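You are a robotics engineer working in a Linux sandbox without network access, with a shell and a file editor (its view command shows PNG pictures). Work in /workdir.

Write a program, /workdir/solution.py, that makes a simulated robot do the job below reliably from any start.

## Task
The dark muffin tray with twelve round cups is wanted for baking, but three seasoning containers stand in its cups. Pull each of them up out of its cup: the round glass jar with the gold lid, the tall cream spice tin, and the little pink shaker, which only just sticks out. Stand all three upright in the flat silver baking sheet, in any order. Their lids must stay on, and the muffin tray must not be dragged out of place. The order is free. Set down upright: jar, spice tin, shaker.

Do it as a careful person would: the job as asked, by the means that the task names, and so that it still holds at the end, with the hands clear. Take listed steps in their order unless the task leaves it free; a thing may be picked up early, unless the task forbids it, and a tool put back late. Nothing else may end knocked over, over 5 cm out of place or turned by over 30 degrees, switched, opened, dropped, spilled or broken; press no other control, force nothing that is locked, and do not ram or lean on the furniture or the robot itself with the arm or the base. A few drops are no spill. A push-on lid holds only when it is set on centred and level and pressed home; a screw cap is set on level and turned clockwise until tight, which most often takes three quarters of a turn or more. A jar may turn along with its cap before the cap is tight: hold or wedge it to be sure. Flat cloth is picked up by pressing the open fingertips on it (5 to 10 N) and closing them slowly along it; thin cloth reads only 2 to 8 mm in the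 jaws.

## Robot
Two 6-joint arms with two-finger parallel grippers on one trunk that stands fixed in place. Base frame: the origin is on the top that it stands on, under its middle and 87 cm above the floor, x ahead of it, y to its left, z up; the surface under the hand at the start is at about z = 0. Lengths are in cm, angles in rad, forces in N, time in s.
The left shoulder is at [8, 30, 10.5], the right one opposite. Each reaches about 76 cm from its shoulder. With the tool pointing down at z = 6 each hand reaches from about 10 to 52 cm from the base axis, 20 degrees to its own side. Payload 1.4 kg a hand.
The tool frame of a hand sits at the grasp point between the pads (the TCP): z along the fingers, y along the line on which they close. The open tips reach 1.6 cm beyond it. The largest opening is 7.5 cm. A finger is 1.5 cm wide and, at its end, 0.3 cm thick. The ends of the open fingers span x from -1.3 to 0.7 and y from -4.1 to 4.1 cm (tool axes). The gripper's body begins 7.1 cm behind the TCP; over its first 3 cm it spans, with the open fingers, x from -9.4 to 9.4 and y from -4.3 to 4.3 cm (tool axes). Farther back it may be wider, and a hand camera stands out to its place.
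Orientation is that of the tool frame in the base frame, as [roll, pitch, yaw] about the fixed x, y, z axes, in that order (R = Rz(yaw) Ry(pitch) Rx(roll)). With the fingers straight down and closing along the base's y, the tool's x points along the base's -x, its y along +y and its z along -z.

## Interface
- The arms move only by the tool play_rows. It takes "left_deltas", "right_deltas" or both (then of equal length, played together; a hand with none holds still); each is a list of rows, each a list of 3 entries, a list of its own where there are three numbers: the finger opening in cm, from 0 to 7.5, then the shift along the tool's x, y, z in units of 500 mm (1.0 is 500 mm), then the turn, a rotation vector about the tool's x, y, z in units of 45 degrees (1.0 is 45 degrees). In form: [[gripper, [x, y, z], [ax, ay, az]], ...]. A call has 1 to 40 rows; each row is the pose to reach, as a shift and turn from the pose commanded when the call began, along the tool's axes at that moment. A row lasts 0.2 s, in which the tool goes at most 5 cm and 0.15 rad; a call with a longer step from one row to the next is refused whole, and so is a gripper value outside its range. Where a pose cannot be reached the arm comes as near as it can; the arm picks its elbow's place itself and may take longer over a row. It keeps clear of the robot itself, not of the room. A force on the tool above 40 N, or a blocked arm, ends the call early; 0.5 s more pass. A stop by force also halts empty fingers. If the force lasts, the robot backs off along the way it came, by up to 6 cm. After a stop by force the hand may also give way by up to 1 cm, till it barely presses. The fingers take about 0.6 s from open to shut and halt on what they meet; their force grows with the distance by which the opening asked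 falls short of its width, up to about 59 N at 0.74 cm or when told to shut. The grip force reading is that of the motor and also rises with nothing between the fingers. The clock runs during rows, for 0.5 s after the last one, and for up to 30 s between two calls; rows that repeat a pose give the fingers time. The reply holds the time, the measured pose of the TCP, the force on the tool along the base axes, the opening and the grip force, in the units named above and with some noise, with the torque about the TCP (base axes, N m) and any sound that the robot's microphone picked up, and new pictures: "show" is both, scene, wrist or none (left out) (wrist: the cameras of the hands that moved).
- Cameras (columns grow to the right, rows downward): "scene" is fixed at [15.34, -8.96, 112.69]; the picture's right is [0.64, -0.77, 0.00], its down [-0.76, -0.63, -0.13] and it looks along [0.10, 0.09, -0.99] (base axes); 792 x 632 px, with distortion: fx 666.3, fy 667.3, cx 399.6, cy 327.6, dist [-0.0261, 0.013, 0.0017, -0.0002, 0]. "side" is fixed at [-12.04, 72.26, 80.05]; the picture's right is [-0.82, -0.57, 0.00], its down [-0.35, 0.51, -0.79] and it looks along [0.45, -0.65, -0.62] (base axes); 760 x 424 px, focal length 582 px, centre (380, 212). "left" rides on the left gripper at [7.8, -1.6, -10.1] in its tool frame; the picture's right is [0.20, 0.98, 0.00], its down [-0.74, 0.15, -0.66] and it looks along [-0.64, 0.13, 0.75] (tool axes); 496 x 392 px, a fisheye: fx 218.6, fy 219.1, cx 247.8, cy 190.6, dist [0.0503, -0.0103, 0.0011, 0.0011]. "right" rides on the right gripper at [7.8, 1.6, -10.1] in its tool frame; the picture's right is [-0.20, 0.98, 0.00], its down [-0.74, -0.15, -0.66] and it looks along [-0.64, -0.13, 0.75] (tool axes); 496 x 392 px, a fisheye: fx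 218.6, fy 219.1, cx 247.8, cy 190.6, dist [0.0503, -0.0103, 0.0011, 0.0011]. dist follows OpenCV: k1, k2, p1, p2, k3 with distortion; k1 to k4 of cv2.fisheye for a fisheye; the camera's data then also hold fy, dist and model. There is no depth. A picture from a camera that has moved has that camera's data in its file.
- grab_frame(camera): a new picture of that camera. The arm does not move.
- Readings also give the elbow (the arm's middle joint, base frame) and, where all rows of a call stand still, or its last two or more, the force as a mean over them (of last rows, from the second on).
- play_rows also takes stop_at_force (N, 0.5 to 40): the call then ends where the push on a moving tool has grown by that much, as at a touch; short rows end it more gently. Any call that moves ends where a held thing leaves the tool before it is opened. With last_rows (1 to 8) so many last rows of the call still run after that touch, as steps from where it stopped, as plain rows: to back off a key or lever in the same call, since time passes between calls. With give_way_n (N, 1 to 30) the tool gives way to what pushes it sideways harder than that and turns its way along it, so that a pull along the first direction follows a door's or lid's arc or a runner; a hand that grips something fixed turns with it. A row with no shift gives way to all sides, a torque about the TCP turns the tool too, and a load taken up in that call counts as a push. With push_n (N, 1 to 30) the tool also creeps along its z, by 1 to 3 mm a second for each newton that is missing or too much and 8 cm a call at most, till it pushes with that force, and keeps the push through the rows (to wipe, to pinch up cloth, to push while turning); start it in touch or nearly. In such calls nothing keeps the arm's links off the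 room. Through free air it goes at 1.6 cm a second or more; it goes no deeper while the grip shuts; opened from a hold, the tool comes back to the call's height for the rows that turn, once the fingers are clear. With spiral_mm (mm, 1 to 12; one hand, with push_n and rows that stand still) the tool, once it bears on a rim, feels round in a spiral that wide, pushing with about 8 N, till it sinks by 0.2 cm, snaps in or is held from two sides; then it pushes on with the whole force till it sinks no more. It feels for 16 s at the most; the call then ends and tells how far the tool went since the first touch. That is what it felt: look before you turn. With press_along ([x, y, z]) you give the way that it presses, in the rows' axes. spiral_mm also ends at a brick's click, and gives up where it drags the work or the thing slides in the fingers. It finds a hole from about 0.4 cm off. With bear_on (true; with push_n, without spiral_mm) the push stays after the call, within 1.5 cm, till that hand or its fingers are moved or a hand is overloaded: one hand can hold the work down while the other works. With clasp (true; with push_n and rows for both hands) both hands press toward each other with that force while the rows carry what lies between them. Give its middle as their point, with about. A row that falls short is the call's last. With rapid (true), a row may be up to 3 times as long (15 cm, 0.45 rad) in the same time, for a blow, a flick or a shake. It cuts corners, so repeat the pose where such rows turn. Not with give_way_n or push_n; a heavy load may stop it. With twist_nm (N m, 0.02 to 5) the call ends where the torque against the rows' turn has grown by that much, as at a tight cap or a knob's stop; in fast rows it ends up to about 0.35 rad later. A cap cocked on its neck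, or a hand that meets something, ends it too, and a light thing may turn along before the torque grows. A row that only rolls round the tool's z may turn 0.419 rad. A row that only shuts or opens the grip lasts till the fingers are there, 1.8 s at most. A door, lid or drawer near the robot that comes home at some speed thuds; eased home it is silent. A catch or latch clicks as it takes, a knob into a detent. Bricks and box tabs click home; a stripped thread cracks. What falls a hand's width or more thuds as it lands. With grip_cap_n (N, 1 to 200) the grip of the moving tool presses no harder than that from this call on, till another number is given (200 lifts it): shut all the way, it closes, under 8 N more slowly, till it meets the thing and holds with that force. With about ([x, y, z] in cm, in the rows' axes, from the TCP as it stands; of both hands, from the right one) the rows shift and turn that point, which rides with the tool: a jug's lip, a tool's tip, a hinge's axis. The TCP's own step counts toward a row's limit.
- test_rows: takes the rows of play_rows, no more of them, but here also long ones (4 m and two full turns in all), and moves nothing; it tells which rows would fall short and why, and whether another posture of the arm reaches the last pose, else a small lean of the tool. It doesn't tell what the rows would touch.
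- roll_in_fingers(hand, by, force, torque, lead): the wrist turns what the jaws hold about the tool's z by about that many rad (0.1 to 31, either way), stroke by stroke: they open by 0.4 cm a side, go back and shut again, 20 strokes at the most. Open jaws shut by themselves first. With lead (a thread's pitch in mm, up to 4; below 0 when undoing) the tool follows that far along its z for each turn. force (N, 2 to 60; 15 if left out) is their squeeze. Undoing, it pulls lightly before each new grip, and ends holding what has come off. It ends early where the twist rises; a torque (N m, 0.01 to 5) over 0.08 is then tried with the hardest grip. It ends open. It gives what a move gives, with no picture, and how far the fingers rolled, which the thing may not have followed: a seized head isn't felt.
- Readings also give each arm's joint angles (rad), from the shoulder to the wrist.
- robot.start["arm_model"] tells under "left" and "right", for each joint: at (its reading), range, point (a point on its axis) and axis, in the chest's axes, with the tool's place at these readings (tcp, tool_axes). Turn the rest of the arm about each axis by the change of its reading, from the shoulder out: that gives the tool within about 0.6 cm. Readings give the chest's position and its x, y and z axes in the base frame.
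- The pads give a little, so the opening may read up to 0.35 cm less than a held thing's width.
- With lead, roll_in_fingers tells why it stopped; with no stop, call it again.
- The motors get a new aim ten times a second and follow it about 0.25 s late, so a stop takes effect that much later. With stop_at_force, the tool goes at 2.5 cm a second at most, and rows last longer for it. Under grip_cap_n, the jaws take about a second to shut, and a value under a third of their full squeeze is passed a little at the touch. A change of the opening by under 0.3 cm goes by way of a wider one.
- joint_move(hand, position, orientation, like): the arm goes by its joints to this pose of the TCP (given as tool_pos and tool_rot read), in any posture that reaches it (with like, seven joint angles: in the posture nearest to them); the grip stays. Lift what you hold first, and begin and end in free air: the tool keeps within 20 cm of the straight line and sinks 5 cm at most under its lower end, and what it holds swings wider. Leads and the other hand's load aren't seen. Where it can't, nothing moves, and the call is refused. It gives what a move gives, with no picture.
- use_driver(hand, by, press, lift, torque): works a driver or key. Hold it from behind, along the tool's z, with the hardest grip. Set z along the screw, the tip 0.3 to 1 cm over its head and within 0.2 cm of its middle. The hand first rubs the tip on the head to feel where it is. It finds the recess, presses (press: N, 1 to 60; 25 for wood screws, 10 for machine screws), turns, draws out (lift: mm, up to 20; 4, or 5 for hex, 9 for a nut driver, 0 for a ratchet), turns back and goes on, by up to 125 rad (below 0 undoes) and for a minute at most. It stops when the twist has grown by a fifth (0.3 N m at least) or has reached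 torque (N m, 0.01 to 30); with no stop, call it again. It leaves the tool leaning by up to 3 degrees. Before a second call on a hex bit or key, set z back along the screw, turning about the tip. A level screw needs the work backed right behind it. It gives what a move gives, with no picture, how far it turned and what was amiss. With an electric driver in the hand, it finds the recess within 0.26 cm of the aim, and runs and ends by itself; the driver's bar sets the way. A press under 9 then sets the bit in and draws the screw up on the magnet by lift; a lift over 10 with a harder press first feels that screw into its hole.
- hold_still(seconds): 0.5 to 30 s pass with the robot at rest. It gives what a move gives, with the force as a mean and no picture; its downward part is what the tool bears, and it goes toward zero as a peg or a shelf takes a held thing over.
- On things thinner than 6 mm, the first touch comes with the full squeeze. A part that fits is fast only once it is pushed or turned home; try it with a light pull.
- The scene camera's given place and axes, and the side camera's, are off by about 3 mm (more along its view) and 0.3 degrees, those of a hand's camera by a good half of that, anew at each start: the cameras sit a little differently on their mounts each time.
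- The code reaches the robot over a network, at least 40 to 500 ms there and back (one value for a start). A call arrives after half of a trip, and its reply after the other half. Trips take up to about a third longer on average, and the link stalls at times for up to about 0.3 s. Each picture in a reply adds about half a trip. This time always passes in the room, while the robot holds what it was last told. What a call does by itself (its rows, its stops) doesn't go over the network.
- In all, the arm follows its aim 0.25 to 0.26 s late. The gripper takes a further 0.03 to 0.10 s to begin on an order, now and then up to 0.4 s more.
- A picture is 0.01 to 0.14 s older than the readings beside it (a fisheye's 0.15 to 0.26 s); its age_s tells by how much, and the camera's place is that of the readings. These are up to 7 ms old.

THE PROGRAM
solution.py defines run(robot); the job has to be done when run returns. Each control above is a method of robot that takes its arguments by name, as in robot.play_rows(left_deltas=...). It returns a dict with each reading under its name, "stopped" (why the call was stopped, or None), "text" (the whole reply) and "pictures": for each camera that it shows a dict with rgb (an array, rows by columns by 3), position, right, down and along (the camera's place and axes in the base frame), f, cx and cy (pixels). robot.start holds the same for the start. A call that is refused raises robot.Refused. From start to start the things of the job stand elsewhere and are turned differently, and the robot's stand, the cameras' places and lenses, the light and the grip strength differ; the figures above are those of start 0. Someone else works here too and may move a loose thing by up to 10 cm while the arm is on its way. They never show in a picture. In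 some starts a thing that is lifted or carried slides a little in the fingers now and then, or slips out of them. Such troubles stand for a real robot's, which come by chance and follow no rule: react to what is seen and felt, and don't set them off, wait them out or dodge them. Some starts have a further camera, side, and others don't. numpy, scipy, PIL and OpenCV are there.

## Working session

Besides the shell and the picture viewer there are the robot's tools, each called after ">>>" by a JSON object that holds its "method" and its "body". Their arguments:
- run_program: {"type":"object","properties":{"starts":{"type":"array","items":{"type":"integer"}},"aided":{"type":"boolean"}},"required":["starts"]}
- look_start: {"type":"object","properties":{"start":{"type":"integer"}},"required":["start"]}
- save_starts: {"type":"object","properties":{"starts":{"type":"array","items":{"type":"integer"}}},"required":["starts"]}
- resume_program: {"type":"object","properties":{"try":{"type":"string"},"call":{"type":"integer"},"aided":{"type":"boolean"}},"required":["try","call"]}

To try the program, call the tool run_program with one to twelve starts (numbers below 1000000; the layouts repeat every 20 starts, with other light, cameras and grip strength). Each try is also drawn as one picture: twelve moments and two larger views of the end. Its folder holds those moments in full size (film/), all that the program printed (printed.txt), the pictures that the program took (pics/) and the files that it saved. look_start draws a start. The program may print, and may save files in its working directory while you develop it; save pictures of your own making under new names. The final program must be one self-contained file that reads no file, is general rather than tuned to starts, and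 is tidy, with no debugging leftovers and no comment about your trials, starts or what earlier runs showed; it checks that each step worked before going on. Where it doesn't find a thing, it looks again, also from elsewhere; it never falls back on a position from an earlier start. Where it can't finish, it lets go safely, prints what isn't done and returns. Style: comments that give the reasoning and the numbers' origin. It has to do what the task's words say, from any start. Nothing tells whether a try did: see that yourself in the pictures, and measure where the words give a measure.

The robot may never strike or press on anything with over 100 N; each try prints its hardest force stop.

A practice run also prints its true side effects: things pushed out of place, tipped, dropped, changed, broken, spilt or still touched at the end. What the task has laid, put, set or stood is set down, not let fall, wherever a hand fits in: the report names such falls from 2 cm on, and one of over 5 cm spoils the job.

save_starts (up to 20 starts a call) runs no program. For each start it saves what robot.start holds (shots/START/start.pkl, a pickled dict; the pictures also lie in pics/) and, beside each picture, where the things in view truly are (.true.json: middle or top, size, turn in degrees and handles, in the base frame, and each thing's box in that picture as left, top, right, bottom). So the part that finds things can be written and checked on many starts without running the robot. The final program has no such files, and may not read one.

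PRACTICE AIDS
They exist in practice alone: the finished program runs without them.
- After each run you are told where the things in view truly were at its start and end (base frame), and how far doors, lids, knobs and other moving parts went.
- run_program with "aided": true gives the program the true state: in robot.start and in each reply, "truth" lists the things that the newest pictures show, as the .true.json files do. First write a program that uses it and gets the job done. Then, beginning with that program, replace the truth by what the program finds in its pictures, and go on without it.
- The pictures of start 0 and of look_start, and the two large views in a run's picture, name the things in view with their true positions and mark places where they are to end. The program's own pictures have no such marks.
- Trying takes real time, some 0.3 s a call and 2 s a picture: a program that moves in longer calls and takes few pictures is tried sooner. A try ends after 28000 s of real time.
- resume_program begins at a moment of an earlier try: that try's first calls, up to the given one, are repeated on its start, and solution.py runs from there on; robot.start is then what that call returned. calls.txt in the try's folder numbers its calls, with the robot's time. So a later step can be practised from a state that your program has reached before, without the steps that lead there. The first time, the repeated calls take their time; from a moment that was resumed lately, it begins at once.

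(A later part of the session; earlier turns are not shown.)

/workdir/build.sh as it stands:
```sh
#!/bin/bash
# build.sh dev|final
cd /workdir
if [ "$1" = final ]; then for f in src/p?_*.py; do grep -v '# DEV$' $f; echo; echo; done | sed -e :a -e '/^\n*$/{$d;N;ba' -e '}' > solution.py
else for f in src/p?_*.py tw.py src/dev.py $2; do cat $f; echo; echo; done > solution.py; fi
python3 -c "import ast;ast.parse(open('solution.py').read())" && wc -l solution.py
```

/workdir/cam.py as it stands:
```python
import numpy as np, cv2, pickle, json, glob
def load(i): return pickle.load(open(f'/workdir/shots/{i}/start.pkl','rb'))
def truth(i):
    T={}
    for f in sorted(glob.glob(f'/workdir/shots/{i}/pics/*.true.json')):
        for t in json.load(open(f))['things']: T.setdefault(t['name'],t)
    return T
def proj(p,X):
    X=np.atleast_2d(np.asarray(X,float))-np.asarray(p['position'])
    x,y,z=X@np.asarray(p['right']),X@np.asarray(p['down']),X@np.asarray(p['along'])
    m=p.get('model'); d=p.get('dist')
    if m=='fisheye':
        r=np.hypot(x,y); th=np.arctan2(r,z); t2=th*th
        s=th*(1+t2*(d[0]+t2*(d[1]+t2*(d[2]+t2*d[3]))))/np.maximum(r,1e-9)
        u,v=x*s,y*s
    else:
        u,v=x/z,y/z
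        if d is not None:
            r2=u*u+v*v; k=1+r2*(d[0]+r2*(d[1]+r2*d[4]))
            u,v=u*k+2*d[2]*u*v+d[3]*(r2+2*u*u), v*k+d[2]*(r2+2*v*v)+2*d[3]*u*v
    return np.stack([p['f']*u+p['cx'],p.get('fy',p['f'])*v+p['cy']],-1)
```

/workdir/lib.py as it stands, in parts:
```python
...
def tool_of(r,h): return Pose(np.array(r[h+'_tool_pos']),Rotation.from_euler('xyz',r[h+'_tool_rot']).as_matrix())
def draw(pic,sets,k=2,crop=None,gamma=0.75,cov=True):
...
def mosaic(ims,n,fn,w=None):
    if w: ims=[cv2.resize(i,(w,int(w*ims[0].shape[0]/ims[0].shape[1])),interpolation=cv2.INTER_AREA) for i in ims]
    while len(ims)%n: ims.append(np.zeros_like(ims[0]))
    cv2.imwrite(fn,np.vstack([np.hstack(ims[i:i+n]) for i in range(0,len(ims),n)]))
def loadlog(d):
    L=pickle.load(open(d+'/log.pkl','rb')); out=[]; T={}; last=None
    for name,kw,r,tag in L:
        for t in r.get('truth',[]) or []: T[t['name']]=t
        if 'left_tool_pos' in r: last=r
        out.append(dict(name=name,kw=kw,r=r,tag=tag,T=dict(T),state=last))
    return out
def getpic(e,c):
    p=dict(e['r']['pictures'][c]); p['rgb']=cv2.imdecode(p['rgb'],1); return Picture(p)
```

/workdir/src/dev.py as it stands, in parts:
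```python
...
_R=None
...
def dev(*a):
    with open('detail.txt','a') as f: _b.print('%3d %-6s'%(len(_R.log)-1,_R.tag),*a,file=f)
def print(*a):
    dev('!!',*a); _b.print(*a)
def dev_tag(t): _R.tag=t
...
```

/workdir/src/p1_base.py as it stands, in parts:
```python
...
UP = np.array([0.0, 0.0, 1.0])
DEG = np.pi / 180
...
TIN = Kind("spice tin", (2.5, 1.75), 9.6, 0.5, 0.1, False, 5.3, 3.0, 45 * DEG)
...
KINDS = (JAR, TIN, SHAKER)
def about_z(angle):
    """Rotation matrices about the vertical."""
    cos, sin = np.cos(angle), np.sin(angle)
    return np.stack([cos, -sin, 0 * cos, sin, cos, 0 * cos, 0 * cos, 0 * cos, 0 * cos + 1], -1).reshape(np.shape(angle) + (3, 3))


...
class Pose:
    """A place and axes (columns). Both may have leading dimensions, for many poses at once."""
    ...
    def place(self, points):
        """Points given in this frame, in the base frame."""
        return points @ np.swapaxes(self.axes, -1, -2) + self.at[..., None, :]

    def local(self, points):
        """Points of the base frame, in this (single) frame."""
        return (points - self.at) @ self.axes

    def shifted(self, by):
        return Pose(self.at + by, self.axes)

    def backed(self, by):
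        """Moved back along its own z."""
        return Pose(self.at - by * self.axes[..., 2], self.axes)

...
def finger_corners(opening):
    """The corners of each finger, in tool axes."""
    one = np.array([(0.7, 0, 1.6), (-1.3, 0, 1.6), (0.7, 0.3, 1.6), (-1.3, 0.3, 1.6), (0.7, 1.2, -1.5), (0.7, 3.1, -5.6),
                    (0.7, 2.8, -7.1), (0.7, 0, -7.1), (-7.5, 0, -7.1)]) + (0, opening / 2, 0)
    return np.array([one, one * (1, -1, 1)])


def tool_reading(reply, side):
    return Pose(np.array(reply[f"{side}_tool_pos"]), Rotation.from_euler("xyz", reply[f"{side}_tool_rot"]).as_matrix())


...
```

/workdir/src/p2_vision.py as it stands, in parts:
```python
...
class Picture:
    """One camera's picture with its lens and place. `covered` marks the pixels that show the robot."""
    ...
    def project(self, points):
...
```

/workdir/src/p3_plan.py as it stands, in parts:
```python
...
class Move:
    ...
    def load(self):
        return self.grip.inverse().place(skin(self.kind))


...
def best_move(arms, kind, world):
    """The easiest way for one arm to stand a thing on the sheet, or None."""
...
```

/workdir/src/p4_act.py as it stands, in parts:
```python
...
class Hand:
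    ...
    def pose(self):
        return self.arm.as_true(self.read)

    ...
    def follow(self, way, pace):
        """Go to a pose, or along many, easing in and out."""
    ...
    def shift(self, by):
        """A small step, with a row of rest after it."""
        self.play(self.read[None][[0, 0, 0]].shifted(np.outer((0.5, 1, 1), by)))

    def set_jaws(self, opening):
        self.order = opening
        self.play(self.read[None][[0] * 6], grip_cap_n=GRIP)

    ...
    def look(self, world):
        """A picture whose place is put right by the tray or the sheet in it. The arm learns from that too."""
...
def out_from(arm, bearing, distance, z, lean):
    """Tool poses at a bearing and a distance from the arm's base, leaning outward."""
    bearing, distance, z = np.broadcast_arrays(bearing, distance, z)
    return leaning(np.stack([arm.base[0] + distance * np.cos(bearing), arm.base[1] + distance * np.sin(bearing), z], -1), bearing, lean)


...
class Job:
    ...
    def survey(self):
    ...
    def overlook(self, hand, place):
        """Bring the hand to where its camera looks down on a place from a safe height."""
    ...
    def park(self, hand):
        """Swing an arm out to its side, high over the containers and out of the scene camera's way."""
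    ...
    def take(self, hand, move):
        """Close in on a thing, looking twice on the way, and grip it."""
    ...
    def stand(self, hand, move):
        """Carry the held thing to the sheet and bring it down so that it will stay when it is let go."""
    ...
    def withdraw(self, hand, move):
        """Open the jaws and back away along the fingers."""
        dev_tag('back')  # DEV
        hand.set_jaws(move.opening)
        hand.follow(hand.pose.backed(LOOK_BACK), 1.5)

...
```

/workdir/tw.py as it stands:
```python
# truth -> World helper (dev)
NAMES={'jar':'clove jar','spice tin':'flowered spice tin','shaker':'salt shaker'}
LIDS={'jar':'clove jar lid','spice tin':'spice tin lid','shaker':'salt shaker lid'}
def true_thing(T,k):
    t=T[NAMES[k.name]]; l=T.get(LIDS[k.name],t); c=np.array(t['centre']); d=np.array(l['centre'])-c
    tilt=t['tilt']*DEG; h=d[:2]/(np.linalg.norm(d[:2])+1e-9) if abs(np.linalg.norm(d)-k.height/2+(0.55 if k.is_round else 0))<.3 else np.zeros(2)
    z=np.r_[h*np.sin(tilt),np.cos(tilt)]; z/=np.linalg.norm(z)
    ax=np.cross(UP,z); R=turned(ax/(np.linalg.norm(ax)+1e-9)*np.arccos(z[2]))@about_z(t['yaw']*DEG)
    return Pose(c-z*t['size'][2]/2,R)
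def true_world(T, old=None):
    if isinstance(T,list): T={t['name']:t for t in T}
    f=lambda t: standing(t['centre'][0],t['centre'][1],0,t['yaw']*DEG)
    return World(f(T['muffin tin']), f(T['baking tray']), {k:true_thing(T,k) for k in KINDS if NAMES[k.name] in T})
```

```bash
cd /workdir && cat > t_lid2.py <<'EOF'
from lib import *
np.set_printoptions(suppress=True,linewidth=200,precision=2)
for d in sys.argv[1:]:
    L=loadlog('runs/'+d); print(d); last={}
    for i,e in enumerate(L):
        tr={t['name']:t for t in e['r'].get('truth',[]) or []}
        s=e['state']
        for k in KINDS:
            if NAMES[k.name] in tr and LIDS[k.name] in tr:
                b,l=tr[NAMES[k.name]],tr[LIDS[k.name]]; c=np.array(b['centre']); cl=np.array(l['centre'])
                for h in ('left','right'):
                    t=tool_of(s,h)
                    if np.linalg.norm(t.at-c)<8 and s[h+'_opening']<2*k.half[0]+.1 and e['tag'] not in('in','mid','back'):
                        v=np.r_[t.local(c),t.local(cl)]
                        if k not in last or np.abs(v-last[k]).max()>0.35 or s[h+'_gripper_force']<15:
                            print('  ',i,e['tag'],k.name,'t%.1f'%s['clock'],'lean%d'%(np.arccos(-t.axes[2,2])/DEG),'op',s[h+'_opening'],'g',s[h+'_gripper_force'],'body',v[:3],'lid',v[3:],'tilt',b['tilt'],l['tilt'],'z',c[2], e['r'].get('sound') or '')
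                            last[k]=v
EOF
python3 t_lid2.py 004_start2 004_start4 004_start5 005_start4 007_start2 007_start4 007_start5 007_start15 007_start18 007_start19 007_start17
```

```text
004_start2
   13 grip spice tin t30.6 lean35 op 3.45 g 22.5 body [ 0.38 -0.05 -0.18] lid [-2.4  -0.02 -4.1 ] tilt 0 0 z 7.6 
   17 carry spice tin t39.4 lean35 op 3.45 g 22.1 body [ 0.96 -0.02  0.66] lid [-1.59 -0.01 -3.42] tilt 3 3 z 9.5 
   25 down spice tin t47.8 lean35 op 3.45 g 22.5 body [0.85 0.07 0.38] lid [-1.96  0.13 -3.5 ] tilt 1 1 z 5.0 
   28 down spice tin t51.8 lean38 op 3.45 g 22.5 body [0.72 0.06 0.25] lid [-2.36  0.11 -3.56] tilt 0 0 z 4.9 
   44 grip jar t82.3 lean49 op 6.03 g 20.9 body [ 0.62 -0.06 -0.34] lid [-2.69 -0.13 -3.4 ] tilt 2 2 z 7.9 
   46 lift jar t84.6 lean48 op 6.08 g 24.1 body [ 1.69 -0.22  1.27] lid [-2.33 -0.11 -0.82] tilt 13 13 z 8.0 
   48 carry jar t92.0 lean48 op 6.03 g 21.8 body [ 2.62 -0.02  2.14] lid [-1.3  -0.1  -0.08] tilt 12 12 z 6.9 
   56 down jar t100.3 lean55 op 6.03 g 21.3 body [2.38 0.13 1.82] lid [-1.63  0.04 -0.46] tilt 4 4 z 5.4 
   75 grip shaker t135.4 lean18 op 2.75 g 22.5 body [0.65 0.06 1.04] lid [-0.12  0.09 -1.24] tilt 0 0 z 2.5 
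   90 down shaker t156.2 lean19 op 2.75 g 22.6 body [0.49 0.06 0.63] lid [-0.4   0.11 -1.59] tilt 0 0 z 2.5 
004_start4
   13 grip jar t36.5 lean42 op 6.18 g 25.6 body [ 0.2  -1.08 -0.06] lid [-2.9  -0.8  -3.32] tilt 2 2 z 7.9 
   17 carry jar t45.6 lean41 op 6.18 g 26.0 body [ 0.25 -0.45 -0.59] lid [-2.82 -0.18 -3.87] tilt 4 4 z 10.6 
   44 grip spice tin t94.6 lean43 op 3.43 g 23.3 body [ 0.55  0.19 -0.5 ] lid [-2.82 -0.08 -3.9 ] tilt 0 0 z 7.7 
   46 lift spice tin t97.8 lean43 op 3.43 g 21.6 body [3.05 0.18 0.85] lid [ 2.31  0.19 -3.98] tilt 36 36 z 7.5 
   65 grip shaker t134.6 lean29 op 2.75 g 25.5 body [0.75 0.27 0.64] lid [-0.41  0.18 -1.46] tilt 0 0 z 2.5 
   67 lift shaker t139.0 lean29 op 2.75 g 25.7 body [1.01 0.2  1.43] lid [ 0.24  0.12 -0.77] tilt 9 9 z 7.0 
   78 down shaker t158.5 lean31 op 2.75 g 25.8 body [1.   0.39 1.15] lid [-0.12  0.28 -0.85] tilt 2 2 z 2.6 
004_start5
   13 grip shaker t31.5 lean31 op 3.35 g 24.6 body [-1.16 -0.84  1.51] lid [-2.42 -1.03 -0.53] tilt 1 1 z 2.5 
   17 carry shaker t40.0 lean31 op 3.35 g 24.5 body [-0.17 -1.05  0.12] lid [-1.36 -1.15 -1.97] tilt 3 3 z 8.4 
   44 grip jar t81.1 lean39 op 6.05 g 22.3 body [-1.11 -2.2   0.25] lid [-4.03 -2.12 -3.18] tilt 2 2 z 7.9 
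   46 lift jar t83.3 lean38 op 6.08 g 0.3 body [-0.84 -1.98  0.52] lid [-3.73 -2.12 -2.93] tilt 1 1 z 9.6 
   47 lift jar t83.3 lean38 op 6.08 g 0.3 body [-0.07 -2.02  1.95] lid [-3.37 -2.09 -1.17] tilt 8 8 z 8.0 
   48 carry jar t90.5 lean38 op 6.08 g 25.0 body [ 0.89 -0.62  0.18] lid [-2.37 -0.67 -2.97] tilt 8 8 z 8.7 
   57 down jar t99.4 lean43 op 6.08 g 25.4 body [ 0.5  -0.59 -0.03] lid [-2.66 -0.66 -3.23] tilt 2 2 z 5.4 
   75 grip spice tin t127.2 lean41 op 3.46 g 21.7 body [0.51 0.24 0.54] lid [-2.75  0.09 -2.98] tilt 0 0 z 7.7 
   79 carry spice tin t137.3 lean40 op 3.46 g 21.9 body [ 1.88 -1.12  1.32] lid [-1.4  -1.14 -2.33] tilt 1 1 z 8.8 
   88 down spice tin t146.4 lean44 op 3.46 g 22.1 body [ 1.72 -1.22  0.95] lid [-1.66 -1.15 -2.45] tilt 1 1 z 5.0 
005_start4
   15 grip shaker t67.0 lean28 op 3.34 g 24.6 body [-0.   -0.44  1.44] lid [-1.13 -0.5  -0.67] tilt 1 1 z 2.5 
   16 lift shaker t70.0 lean28 op 3.32 g 23.6 body [ 0.92 -0.58  3.54] lid [-0.43 -0.56  1.2 ] tilt 4 5 z 5.7 
   94 grip shaker t228.4 lean26 op 3.37 g 21.8 body [-0.32 -0.59  1.47] lid [19.69  3.56 -6.49] tilt 1 0 z 2.6 
   120 grip shaker t320.7 lean26 op 3.39 g 23.2 body [-0.34 -0.62  1.55] lid [19.51  4.47 -6.26] tilt 1 0 z 2.5 
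   135 grip jar t378.2 lean14 op 6.2 g 23.8 body [-1.23  0.16  0.42] lid [-2.58  0.32 -3.88] tilt 3 3 z 7.9 
   155 grip spice tin t435.4 lean42 op 3.48 g 22.3 body [0.94 0.08 0.65] lid [-2.32 -0.16 -2.87] tilt 1 1 z 7.7 
   158 carry spice tin t446.4 lean43 op 3.5 g 22.6 body [2.44 0.46 3.8 ] lid [-1.07  0.3  -1.27] tilt 1 35 z 6.2 
   190 grip shaker t562.9 lean20 op 3.34 g 25.4 body [-0.16 -0.54  1.57] lid [20.05  5.4  -4.09] tilt 0 0 z 2.5 
007_start2
   13 grip spice tin t44.9 lean35 op 3.4 g 58.8 body [ 0.61 -0.12  1.1 ] lid [-2.17 -0.08 -2.81] tilt 0 0 z 7.6 
   16 carry spice tin t53.8 lean36 op 3.4 g 59.0 body [ 0.85 -0.04  1.53] lid [-1.91 -0.05 -2.4 ] tilt 1 1 z 9.0 
   38 grip shaker t107.9 lean25 op 2.7 g 58.8 body [0.52 0.07 1.35] lid [-0.53  0.07 -0.81] tilt 1 1 z 2.5 
   50 down shaker t129.3 lean28 op 2.7 g 58.9 body [ 0.23 -0.05  1.15] lid [-0.92  0.01 -0.95] tilt 1 2 z 2.5 
   52 down shaker t132.0 lean29 op 2.7 g 58.8 body [-0.13 -0.3   0.98] lid [-1.23 -0.16 -1.15] tilt 0 2 z 2.5 
   65 grip jar t166.3 lean41 op 6.12 g 59.5 body [ 0.25 -0.15 -0.69] lid [-2.6   0.03 -4.17] tilt 2 2 z 7.9 
   68 carry jar t173.4 lean34 op 5.83 g 57.4 body [ 5.11  0.19 -1.48] lid [ 0.57  0.13 -1.51] tilt 55 55 z 7.9 
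   71 carry jar t179.5 lean51 op 5.83 g 56.9 body [ 5.01 -0.16 -1.45] lid [ 0.45 -0.32 -1.48] tilt 38 38 z 9.1 
   74 down jar t185.1 lean57 op 5.8 g 57.1 body [ 4.4  -0.22 -3.14] lid [ 0.04 -0.35 -1.9 ] tilt 49 49 z 8.5 
   77 undo jar t192.6 lean46 op 5.8 g 56.8 body [ 4.57  0.1  -3.34] lid [ 0.15  0.06 -2.05] tilt 60 60 z 9.3 
   83 undo jar t200.8 lean48 op 5.8 g 56.8 body [ 4.27  0.08 -3.78] lid [ 0.11  0.01 -2.18] tilt 64 64 z 7.9 
   85 undo jar t203.5 lean49 op 5.8 g 56.2 body [ 4.09  0.14 -4.21] lid [-0.02  0.09 -2.22] tilt 67 67 z 7.8 
   98 grip jar t241.7 lean57 op 5.83 g 59.5 body [0.21 0.2  2.89] lid [-3.47  0.16  0.17] tilt 91 91 z 6.3 
   99 lift jar t243.4 lean56 op 5.83 g 58.6 body [ 0.17 -0.19  3.24] lid [-3.39 -0.27  0.5 ] tilt 90 90 z 6.3 
   103 carry jar t255.7 lean46 op 5.62 g 47.9 body [0.27 0.08 3.47] lid [-3.36  0.13  0.76] tilt 8 8 z 9.4 
007_start4
   13 grip shaker t55.0 lean28 op 3.32 g 52.0 body [-0.07 -0.44  1.42] lid [-1.2  -0.51 -0.69] tilt 1 1 z 2.5 
   16 carry shaker t65.2 lean26 op 3.32 g 52.5 body [ 0.17 -0.57  0.94] lid [-0.9  -0.56 -1.21] tilt 1 1 z 7.1 
   41 grip jar t125.7 lean17 op 6.16 g 51.5 body [-0.98  0.23  0.44] lid [-2.54  0.28 -3.79] tilt 4 4 z 7.9 
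   44 carry jar t134.4 lean18 op 6.16 g 50.6 body [-0.96  0.22  0.82] lid [-2.54  0.37 -3.5 ] tilt 1 1 z 9.7 
   63 grip spice tin t185.9 lean53 op 3.41 g 51.9 body [0.8  0.18 0.64] lid [-3.05 -0.09 -2.21] tilt 1 1 z 7.7 
   66 carry spice tin t197.7 lean52 op 3.41 g 51.3 body [1.8  0.32 1.56] lid [-2.79  0.12 -1.82] tilt 1 2 z 8.0 
   90 undo spice tin t248.3 lean50 op 3.41 g 51.8 body [2.37 0.37 1.93] lid [-2.99  0.03 -2.24] tilt 1 3 z 8.3 
   93 undo spice tin t253.3 lean52 op 3.41 g 51.4 body [2.23 0.38 1.58] lid [-3.22  0.01 -2.31] tilt 3 2 z 7.6 
007_start5
   13 grip shaker t45.6 lean30 op 3.35 g 49.5 body [-1.48 -0.9   1.53] lid [-2.67 -1.04 -0.55] tilt 0 0 z 2.5 
   16 carry shaker t53.7 lean28 op 3.35 g 49.9 body [-0.58 -1.18  0.21] lid [-1.67 -1.24 -1.82] tilt 1 1 z 7.1 
   40 grip spice tin t99.8 lean36 op 3.42 g 49.6 body [0.57 0.21 1.79] lid [-2.28  0.14 -2.07] tilt 2 2 z 7.7 
   43 carry spice tin t108.3 lean38 op 3.42 g 49.3 body [ 1.42 -0.91  2.23] lid [-1.55 -0.87 -1.54] tilt 1 1 z 8.7 
   63 grip jar t154.3 lean40 op 6.08 g 49.7 body [-1.58 -2.38  0.12] lid [-4.45 -2.47 -3.35] tilt 3 3 z 7.9 
   66 carry jar t164.2 lean38 op 6.08 g 50.1 body [-0.66 -0.79 -1.61] lid [-3.58 -0.71 -5.16] tilt 1 1 z 9.6 
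007_start15
   13 grip shaker t43.3 lean34 op 3.31 g 56.4 body [-0.08 -0.34  1.55] lid [-1.42 -0.33 -0.44] tilt 0 0 z 2.5 
   16 carry shaker t50.9 lean33 op 3.31 g 56.0 body [ 0.02 -0.86  0.96] lid [-1.32 -0.83 -1.03] tilt 1 1 z 7.1 
   39 grip jar t96.8 lean38 op 6.02 g 55.5 body [-0.36 -0.58  0.55] lid [-3.15 -0.65 -2.98] tilt 2 2 z 7.9 
   42 carry jar t105.8 lean37 op 6.0 g 54.3 body [ 0.55 -0.98 -0.09] lid [-2.   -0.76 -3.8 ] tilt 3 3 z 8.8 
   65 grip spice tin t146.9 lean48 op 3.41 g 56.1 body [ 0.36 -0.19  0.88] lid [-3.25  0.13 -2.27] tilt 0 0 z 7.7 
   68 carry spice tin t157.3 lean49 op 3.41 g 56.2 body [ 0.38 -0.33  1.65] lid [-3.26 -0.04 -1.46] tilt 1 1 z 8.8 
007_start18
   13 grip shaker t48.6 lean31 op 3.32 g 52.6 body [0.95 0.52 1.52] lid [-0.3   0.55 -0.53] tilt 0 0 z 2.5 
   16 carry shaker t57.9 lean34 op 3.32 g 52.6 body [0.76 0.06 1.91] lid [-0.59  0.03 -0.07] tilt 1 4 z 6.9 
   38 grip jar t105.7 lean48 op 6.1 g 53.4 body [0.76 1.09 0.67] lid [-2.61  0.77 -2.29] tilt 2 2 z 7.9 
   41 carry jar t115.1 lean47 op 5.99 g 52.6 body [0.82 0.09 0.7 ] lid [-2.45 -0.08 -2.39] tilt 2 2 z 9.3 
   65 grip spice tin t162.7 lean47 op 3.43 g 52.7 body [0.87 0.12 0.59] lid [-2.78  0.16 -2.67] tilt 0 0 z 7.6 
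   68 carry spice tin t172.9 lean47 op 3.43 g 52.2 body [1.36 0.17 1.63] lid [-2.12  0.21 -1.83] tilt 3 3 z 8.1 
007_start19
   13 grip shaker t46.0 lean29 op 3.35 g 56.8 body [-0.71 -0.02  2.59] lid [-1.96 -0.17  0.55] tilt 1 1 z 2.5 
   14 lift shaker t48.4 lean29 op 3.34 g 57.2 body [-0.49 -0.2   3.2 ] lid [-1.76 -0.4   1.16] tilt 1 2 z 5.5 
   36 grip shaker t104.0 lean29 op 3.34 g 57.2 body [-0.62 -0.03  2.66] lid [-1.79 -0.14  0.57] tilt 0 1 z 2.5 
   37 lift shaker t106.3 lean29 op 3.34 g 57.0 body [-0.51 -0.21  3.13] lid [-1.68 -0.29  1.03] tilt 1 1 z 5.7 
   41 carry shaker t113.4 lean29 op 3.34 g 57.3 body [-0.46 -0.4   2.32] lid [-1.62 -0.49  0.22] tilt 1 2 z 7.2 
   63 grip jar t161.2 lean32 op 6.12 g 57.2 body [-0.18 -0.99  0.45] lid [-2.69 -1.08 -3.29] tilt 3 3 z 7.9 
   66 carry jar t169.6 lean33 op 6.01 g 50.4 body [-0.16 -0.37 -0.56] lid [-2.6  -0.31 -4.46] tilt 2 2 z 9.6 
   90 grip spice tin t213.7 lean44 op 3.42 g 56.4 body [ 0.84 -0.06  0.87] lid [-2.52  0.09 -2.56] tilt 0 0 z 7.6 
   91 lift spice tin t215.5 lean44 op 3.44 g 56.9 body [ 2.7  -0.11  2.09] lid [-1.36  0.04 -1.78] tilt 16 23 z 8.6 
   95 carry spice tin t224.2 lean29 op 3.43 g 57.1 body [ 3.38 -0.45  3.11] lid [-1.2  -0.31 -1.54] tilt 6 8 z 7.3 
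   101 down spice tin t233.7 lean23 op 3.44 g 56.9 body [ 3.56 -0.39  2.4 ] lid [-1.28 -0.22 -1.49] tilt 12 2 z 5.7 
   103 down spice tin t236.0 lean24 op 3.43 g 57.2 body [ 3.64 -0.44  1.94] lid [-1.35 -0.21 -1.6 ] tilt 16 3 z 5.5 
   105 down spice tin t238.3 lean26 op 3.43 g 56.7 body [ 3.65 -0.37  1.54] lid [-1.38 -0.22 -1.67] tilt 19 5 z 5.5 
007_start17
   13 grip shaker t42.7 lean28 op 2.7 g 50.8 body [ 0.22 -0.23  1.21] lid [-0.93 -0.19 -0.9 ] tilt 0 0 z 2.5 
   39 grip jar t99.2 lean46 op 6.11 g 51.3 body [ 0.18  0.36 -0.37] lid [-3.01  0.61 -3.55] tilt 3 3 z 7.9 
   42 carry jar t106.9 lean44 op 6.11 g 51.2 body [ 0.04  0.1  -0.7 ] lid [-3.1   0.14 -3.93] tilt 2 2 z 9.9 
   65 grip spice tin t153.0 lean36 op 4.93 g 51.2 body [0.58 0.3  1.94] lid [-2.32  0.45 -2.01] tilt 1 1 z 7.6 
   68 carry spice tin t164.1 lean36 op 4.93 g 51.2 body [0.59 0.26 1.36] lid [-1.77  0.15 -2.87] tilt 7 7 z 11.1 
```

```bash
cd /workdir && ls runs/007_start17 runs/007_start17/film; cat runs/007_start17/printed.txt; head -c 1500 runs/007_start17/calls.txt; python3 -c "
from PIL import Image
import glob
for f in sorted(glob.glob('runs/007_start17/film/*'))[:3]: print(f, Image.open(f).size)"; cat src/x2.py
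```

```text
runs/007_start17:
calls.txt
detail.txt
film
film.png
log.pkl
pics
printed.txt
solution.py

runs/007_start17/film:
00_0s.png
01_14s.png
02_33s.png
03_51s.png
04_63s.png
05_86s.png
06_101s.png
07_114s.png
08_130s.png
09_151s.png
10_176s.png
11_187s.png
1 6.9 s play_rows
2 13.7 s play_rows
3 13.8 s grab_frame
4 26.6 s play_rows
5 26.7 s grab_frame
6 32.6 s play_rows
7 32.7 s grab_frame
8 34.7 s grab_frame
9 36.8 s play_rows
10 36.9 s grab_frame
11 39.3 s play_rows
12 40.7 s play_rows
13 42.7 s play_rows
14 45.3 s play_rows
15 45.4 s grab_frame
16 50.9 s play_rows
17 51.0 s grab_frame
18 51.4 s grab_frame
19 55.3 s play_rows
20 56.5 s play_rows
21 57.7 s play_rows
22 58.9 s play_rows
23 60.1 s play_rows
24 60.2 s grab_frame
25 62.6 s play_rows
26 65.4 s play_rows
27 74.0 s play_rows
28 74.8 s play_rows
29 74.9 s grab_frame
30 85.9 s play_rows
31 86.0 s grab_frame
32 89.1 s play_rows
33 89.2 s grab_frame
34 91.1 s grab_frame
35 93.1 s play_rows
36 93.2 s grab_frame
37 95.8 s play_rows
38 97.2 s play_rows
39 99.2 s play_rows
40 101.0 s play_rows
41 101.0 s grab_frame
42 106.9 s play_rows
43 107.0 s grab_frame
44 107.5 s grab_frame
45 111.2 s play_rows
46 112.4 s play_rows
47 113.6 s play_rows
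48 114.8 s play_rows
49 116.0 s play_rows
50 117.2 s play_rows
51 118.4 s play_rows
52 118.5 s grab_frame
53 121.8 s play_rows
54 124.6 s play_rows
55 130.0 s play_rows
56 130.1 s grab_frame
57 141.2 s play_rows
58 142.6 s play_rows
59 142.7 s grab_frame
60 144.8 s grab_frame
61 146.9 s play_rows
62 147.0 s grab_frame
63 149.4 s play_rows
64 150.8 s play_rows
65 153.0 s play_rows
66 154.8 s play_rows
67 154.9 s grab_frame
68 164.1 s play_rows
69 165.8 s play_rows
70 165.9 s grab_frame
71 166.5 s grab_frame
72 170.1 s play_rows
73 171.3 s pruns/007_start17/film/00_0s.png (640, 400)
runs/007_start17/film/01_14s.png (640, 400)
runs/007_start17/film/02_33s.png (640, 400)
def work(self):
    global GRIP
    for hand in self.hands.values(): self.park(hand)
    self.survey(); arms=[h.arm for h in self.hands.values()]
    for kind,grip in XS:
        GRIP=grip; self.survey()
        m=best_move(arms,kind,self.world); hand=self.hands[m.arm.side]
        if not hand.has_looked: self.overlook(hand,self.world.tray.at); hand.look(self.world); m=best_move([hand.arm],kind,self.world)
        self.take(hand,m); dev_tag('X')
        def note():
            hand.robot.grab_frame(camera=hand.side); T=_R.truth; t=true_thing(T,kind)
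            dev('XX',kind.name,grip,'t%.1f'%hand.reply['clock'],'hold %.2f'%(hand.pose.at[2]-t.at[2]),'foot %.1f'%t.at[2],'tilt %d'%(tilt_of(t)/DEG),'lid %.2f'%np.linalg.norm(np.array(T[NAMES[kind.name]]['centre'])-T[LIDS[kind.name]]['centre']),'op',hand.opening,'g',hand.reply[hand.side+'_gripper_force'],hand.reply['stopped'])
        note()
        try:
            for i in range(3):
                hand.play(hand.read[None].shifted(UP*1.2)); note()
            way=carry_route(m,hand.pose,self.world.without(kind))[1]
            for i in range(5,41,5):
                hand.follow(way[i-4:i+1],3.0); note()
            m=self.check_hold(hand,m); self.lower(hand,m); note()
        except Trouble: note()
        self.world.things[kind]=m.spot
        self.withdraw(hand,m); self.park(hand)
Job.work=work
XS=[(JAR,59),(TIN,59),(JAR,25),(TIN,10)]
```

```bash
cd /workdir && python3 - <<'EOF'
from lib import *
# find side pictures in which a gripper is large and seen from its side
ims=[]
for i in (0,1,2,3,5,7):
    import pickle
    s=pickle.load(open('shots/%d/start.pkl'%i,'rb'))
    p=Picture(s['pictures']['side'])
    for h in ('left','right'):
        t=tool_reading(s,h); d=np.linalg.norm(t.at-p.pose.at); sight=t.axes.T@(p.pose.at-t.at)/d
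        u,v=p.project(t.backed(3).at)
        print(i,h,round(d),np.round(sight,2),int(u),int(v))
        if d<95 and 45<u<700 and 45<v<380:
            k=6; im=draw(p,[(t.place(finger_corners(7.5).reshape(-1,3)),(0,0,255))],k,cov=False,gamma=.6)
            ims.append(im[int((v-45)*k):int((v-45)*k)+90*k,int((u-45)*k):int((u-45)*k)+90*k])
mosaic(ims[:6],3,'v/a.png')
EOF
```

```text
0 left 96 [ 0.53  0.44 -0.72] 262 288
0 right 133 [ 0.39  0.77 -0.5 ] 450 123
1 left 90 [-0.5   0.43 -0.75] 417 209
1 right 127 [-0.35  0.78 -0.52] 283 99
2 left 109 [-0.25 -0.76 -0.6 ] 579 154
2 right 75 [-0.36 -0.3  -0.88] 353 359
3 left 102 [ 0.55  0.35 -0.76] 248 238
3 right 135 [ 0.42  0.71 -0.57] 446 77
5 left 113 [ 0.19  0.53 -0.82] 314 306
5 right 147 [ 0.13  0.77 -0.63] 365 135
7 left 106 [-0.25 -0.6  -0.76] 529 158
7 right 89 [-0.41 -0.04 -0.91] 219 352
```

View /workdir/v/a.png

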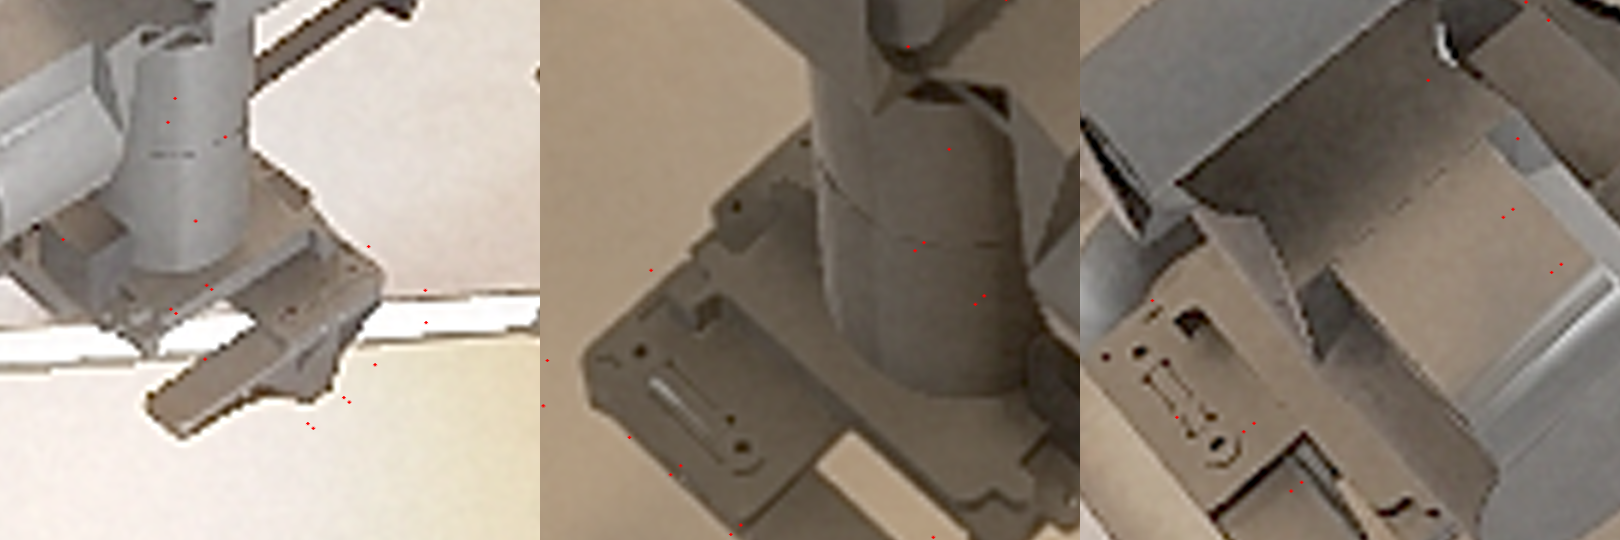

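```bash
cd /workdir && cat > src/x3.py <<'EOF'
def work(self):
    for hand in self.hands.values(): self.park(hand)
    self.survey(); arms=[h.arm for h in self.hands.values()]
    # finger silhouette
    hand=self.hands['left']; hand.order=0.0
    for roll in (90,):
        g=out_from(hand.arm,-20*DEG,42.,42.,88*DEG); g=g@Pose(np.zeros(3),about_z(roll*DEG))
        hand.follow(out_from(hand.arm,60*DEG,40.,40.,80*DEG),3.5); hand.follow(out_from(hand.arm,20*DEG,42.,42.,85*DEG),3.5)
        hand.follow(g,3.5); self.robot.grab_frame(camera='scene'); self.robot.grab_frame(camera='side'); dev('SIL')
        hand.order=7.5; hand.follow(g@Pose(np.zeros(3),about_z(-35*DEG)),3.5); self.robot.grab_frame(camera='scene'); dev('SIL')
    hand.follow(out_from(hand.arm,20*DEG,42.,42.,85*DEG),3.5); hand.follow(out_from(hand.arm,60*DEG,36.,30.,50*DEG),3.5); self.park(hand)
    kind=TIN
    m=best_move(arms,kind,self.world); hand=self.hands[m.arm.side]
    self.overlook(hand,self.world.tray.at); hand.look(self.world); m=best_move([hand.arm],kind,self.world)
    self.take(hand,m); self.stand(hand,m); dev_tag('X')
    def note(s):
        T=_R.truth; t=true_thing(T,kind); b,l=T[NAMES[kind.name]],T[LIDS[kind.name]]
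        dev('XX',s,'rise %.2f'%(hand.pose.at[2]-z0),'body',b['centre'],b['tilt'],'lid',l['centre'],l['tilt'],'op',hand.opening,'g',hand.reply[hand.side+'_gripper_force'])
    base=hand.pose; z0=base.at[2]; dev('GRIP',m.grip.at,np.arccos(-base.axes[2,2])/DEG)
    hand.set_jaws(4.4); note('open')
    for dz in (0,1,2,3):
        hand.follow(base.shifted(UP*dz),0.5)
        for o in (3.7,3.55):
            hand.set_jaws(o); note('probe %.2f'%o); hand.set_jaws(4.4)
    hand.follow(base,0.5); hand.set_jaws(3.56); note('loose')
    for i in range(12):
        hand.shift(UP*0.35); note('up'); 
        if i%3==2: hand.robot.grab_frame(camera=hand.side)
    for i in range(12):
        hand.shift(-UP*0.33); note('down')
    self.withdraw(hand,m); self.park(hand)
Job.work=work
EOF
./build.sh dev src/x3.py
```

```text
1533 solution.py
```

>>> {"method": "run_program", "body": {"starts": [0], "aided": true}}

```text
start 0: the program ran to its end; ended at 171 s after 87 calls; force stops 0; side effects: none; picture: runs/008_start0/film.png
truly, at the start (base frame, cm): clove jar middle [21.8, -13.1, 7.9], turned 180.0 degrees; baking sheet top [39.0, 28.7, 0.4], turned 30.0 degrees; flowered spice tin middle [38.3, -21.1, 7.5], turned -180.0 degrees; salt shaker middle [30.0, -5.1, 2.5], turned 180.0 degrees; spice tin lid middle [38.3, -21.1, 12.4], turned -180.0 degrees; baking tray middle [39.0, 28.7, 0.9], turned 30.0 degrees; muffin tin middle [30.0, -17.1, 1.6], turned -90.0 degrees; clove jar lid middle [22.0, -13.1, 12.4], turned 180.0 degrees; salt shaker lid middle [30.0, -5.1, 4.9], turned 180.0 degrees
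truly, at the end (base frame, cm): clove jar middle [21.8, -13.1, 7.9], turned 180.0 degrees; baking sheet top [39.0, 28.7, 0.4], turned 30.0 degrees; flowered spice tin middle [33.1, 21.2, 5.0], turned -119.0 degrees; salt shaker middle [30.0, -5.1, 2.5], turned 180.0 degrees; spice tin lid middle [33.0, 21.2, 9.8], turned -119.0 degrees; baking tray middle [39.0, 28.7, 0.9], turned 30.0 degrees
Not done: the jar does not stand on the baking sheet.
Not done: the shaker does not stand on the baking sheet.
```

```bash
cd /workdir && grep -E 'XX|GRIP|SIL|==' runs/008_start0/detail.txt | cut -c1-170; python3 - <<'EOF'
from lib import *
L=loadlog('runs/008_start0'); ims=[]
for i,e in enumerate(L[:16]):
    if e['name']=='grab_frame' and i>3:
        cam=e['kw']['camera']; p=getpic(e,cam); t=tool_of(e['state'],'left')
        if t.at[2]<35: continue
        u,v=p.project(t.backed(4).at); print(i,cam,u,v)
        k=4; im=draw(p,[(t.place(finger_corners(e['state']['left_opening']).reshape(-1,3)),(0,0,255))],k,cov=False,gamma=.6)
        im=cv2.copyMakeBorder(im,500,500,500,500,cv2.BORDER_CONSTANT)
        ims.append(im[int(v*k)+500-300:int(v*k)+500+300,int(u*k)+500-300:int(u*k)+500+300])
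mosaic(ims,3,'v/a.png')
EOF
```

```text
  8        SIL
 10        SIL
 33 X      GRIP [-0.33343031  0.06581793  5.90109681] 35.31157261446278
 34 X      XX open rise -0.28 body [32.2, 19.1, 5.0] 0 lid [32.1, 19.1, 9.8] 0 op 4.41 g 0.1
 36 X      XX probe 3.70 rise -0.10 body [32.2, 19.1, 5.0] 0 lid [32.1, 19.1, 9.8] 0 op 3.71 g 0.0
 38 X      XX probe 3.55 rise -0.28 body [32.1, 19.1, 5.0] 0 lid [32.1, 19.2, 9.8] 0 op 3.51 g 0.1
 41 X      XX probe 3.70 rise 1.10 body [32.1, 19.1, 5.0] 0 lid [32.1, 19.1, 9.8] 0 op 3.71 g 0.0
 43 X      XX probe 3.55 rise 1.05 body [32.1, 19.2, 5.0] 0 lid [32.0, 19.2, 9.8] 0 op 3.54 g 1.1
 46 X      XX probe 3.70 rise 2.36 body [32.1, 19.2, 5.0] 0 lid [32.0, 19.2, 9.8] 0 op 3.74 g 0.2
 48 X      XX probe 3.55 rise 2.42 body [32.1, 19.2, 5.0] 0 lid [32.0, 19.2, 9.8] 0 op 3.65 g 5.1
 51 X      XX probe 3.70 rise 2.92 body [32.1, 19.2, 5.0] 0 lid [32.0, 19.2, 9.8] 0 op 3.74 g 0.0
 53 X      XX probe 3.55 rise 2.96 body [32.1, 19.2, 5.0] 0 lid [32.0, 19.2, 9.8] 0 op 3.65 g 6.5
 56 X      XX loose rise -0.37 body [32.0, 19.2, 5.0] 0 lid [32.0, 19.2, 9.8] 0 op 3.57 g 0.0
 57 X      XX up rise 0.31 body [32.0, 19.2, 5.0] 0 lid [32.0, 19.2, 9.8] 0 op 3.57 g 0.1
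 58 X      XX up rise 0.37 body [32.0, 19.2, 5.0] 0 lid [32.0, 19.2, 9.8] 0 op 3.57 g 0.1
 59 X      XX up rise 0.87 body [32.1, 19.3, 5.0] 0 lid [32.0, 19.3, 9.8] 0 op 3.57 g 0.4
 61 X      XX up rise 1.17 body [32.1, 19.4, 5.1] 2 lid [32.0, 19.2, 9.8] 2 op 3.57 g 0.4
 62 X      XX up rise 1.44 body [32.3, 19.7, 5.2] 7 lid [32.0, 19.2, 10.0] 7 op 3.57 g 0.2
 63 X      XX up rise 1.89 body [32.7, 20.5, 5.5] 18 lid [32.0, 19.2, 10.1] 18 op 3.57 g 0.1
 65 X      XX up rise 2.19 body [32.7, 20.5, 5.8] 18 lid [32.0, 19.2, 10.4] 18 op 3.57 g 0.7
 66 X      XX up rise 2.42 body [32.7, 20.5, 6.1] 18 lid [32.0, 19.2, 10.6] 18 op 3.57 g 0.5
 67 X      XX up rise 2.98 body [32.7, 20.5, 6.6] 18 lid [32.0, 19.2, 11.2] 18 op 3.57 g 0.5
 69 X      XX up rise 3.35 body [32.7, 20.5, 7.0] 18 lid [32.0, 19.2, 11.6] 18 op 3.57 g 0.7
 70 X      XX up rise 3.61 body [32.7, 20.5, 7.3] 18 lid [32.0, 19.2, 11.8] 18 op 3.57 g 1.0
 71 X      XX up rise 4.02 body [32.7, 20.5, 7.6] 18 lid [32.0, 19.2, 12.2] 18 op 3.57 g 0.1
 73 X      XX down rise 3.70 body [32.6, 20.3, 7.3] 18 lid [31.9, 19.1, 11.9] 18 op 3.57 g 0.7
 74 X      XX down rise 3.14 body [32.6, 20.3, 6.7] 17 lid [31.9, 19.0, 11.3] 17 op 3.57 g 0.2
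 75 X      XX down rise 3.08 body [32.6, 20.4, 6.7] 18 lid [31.9, 19.1, 11.3] 18 op 3.57 g 1.0
 76 X      XX down rise 2.53 body [32.6, 20.3, 6.1] 17 lid [31.9, 19.1, 10.7] 17 op 3.57 g 0.4
 77 X      XX down rise 2.19 body [32.6, 20.3, 5.7] 17 lid [31.9, 19.1, 10.3] 17 op 3.57 g 0.2
 78 X      XX down rise 1.87 body [32.7, 20.4, 5.5] 16 lid [32.0, 19.2, 10.1] 16 op 3.57 g 0.5
 79 X      XX down rise 1.78 body [32.7, 20.5, 5.4] 15 lid [32.1, 19.4, 10.1] 15 op 3.57 g 0.3
 80 X      XX down rise 1.31 body [32.8, 20.7, 5.4] 12 lid [32.3, 19.9, 10.1] 12 op 3.57 g 0.3
 81 X      XX down rise 0.88 body [33.1, 21.1, 5.0] 1 lid [33.0, 21.1, 9.8] 1 op 3.57 g 0.1
 82 X      XX down rise 0.80 body [33.1, 21.1, 5.0] 0 lid [33.0, 21.2, 9.8] 0 op 3.57 g 0.2
 83 X      XX down rise 0.33 body [33.1, 21.2, 5.0] 0 lid [33.0, 21.2, 9.8] 0 op 3.57 g 0.0
 84 X      XX down rise 0.10 body [33.1, 21.2, 5.0] 0 lid [33.0, 21.2, 9.8] 0 op 3.57 g 0.1
7 scene 371.9552807184065 87.16639937707876
8 side 291.4909174023167 92.69986584473929
10 scene 372.8412270173558 86.818484484642
```

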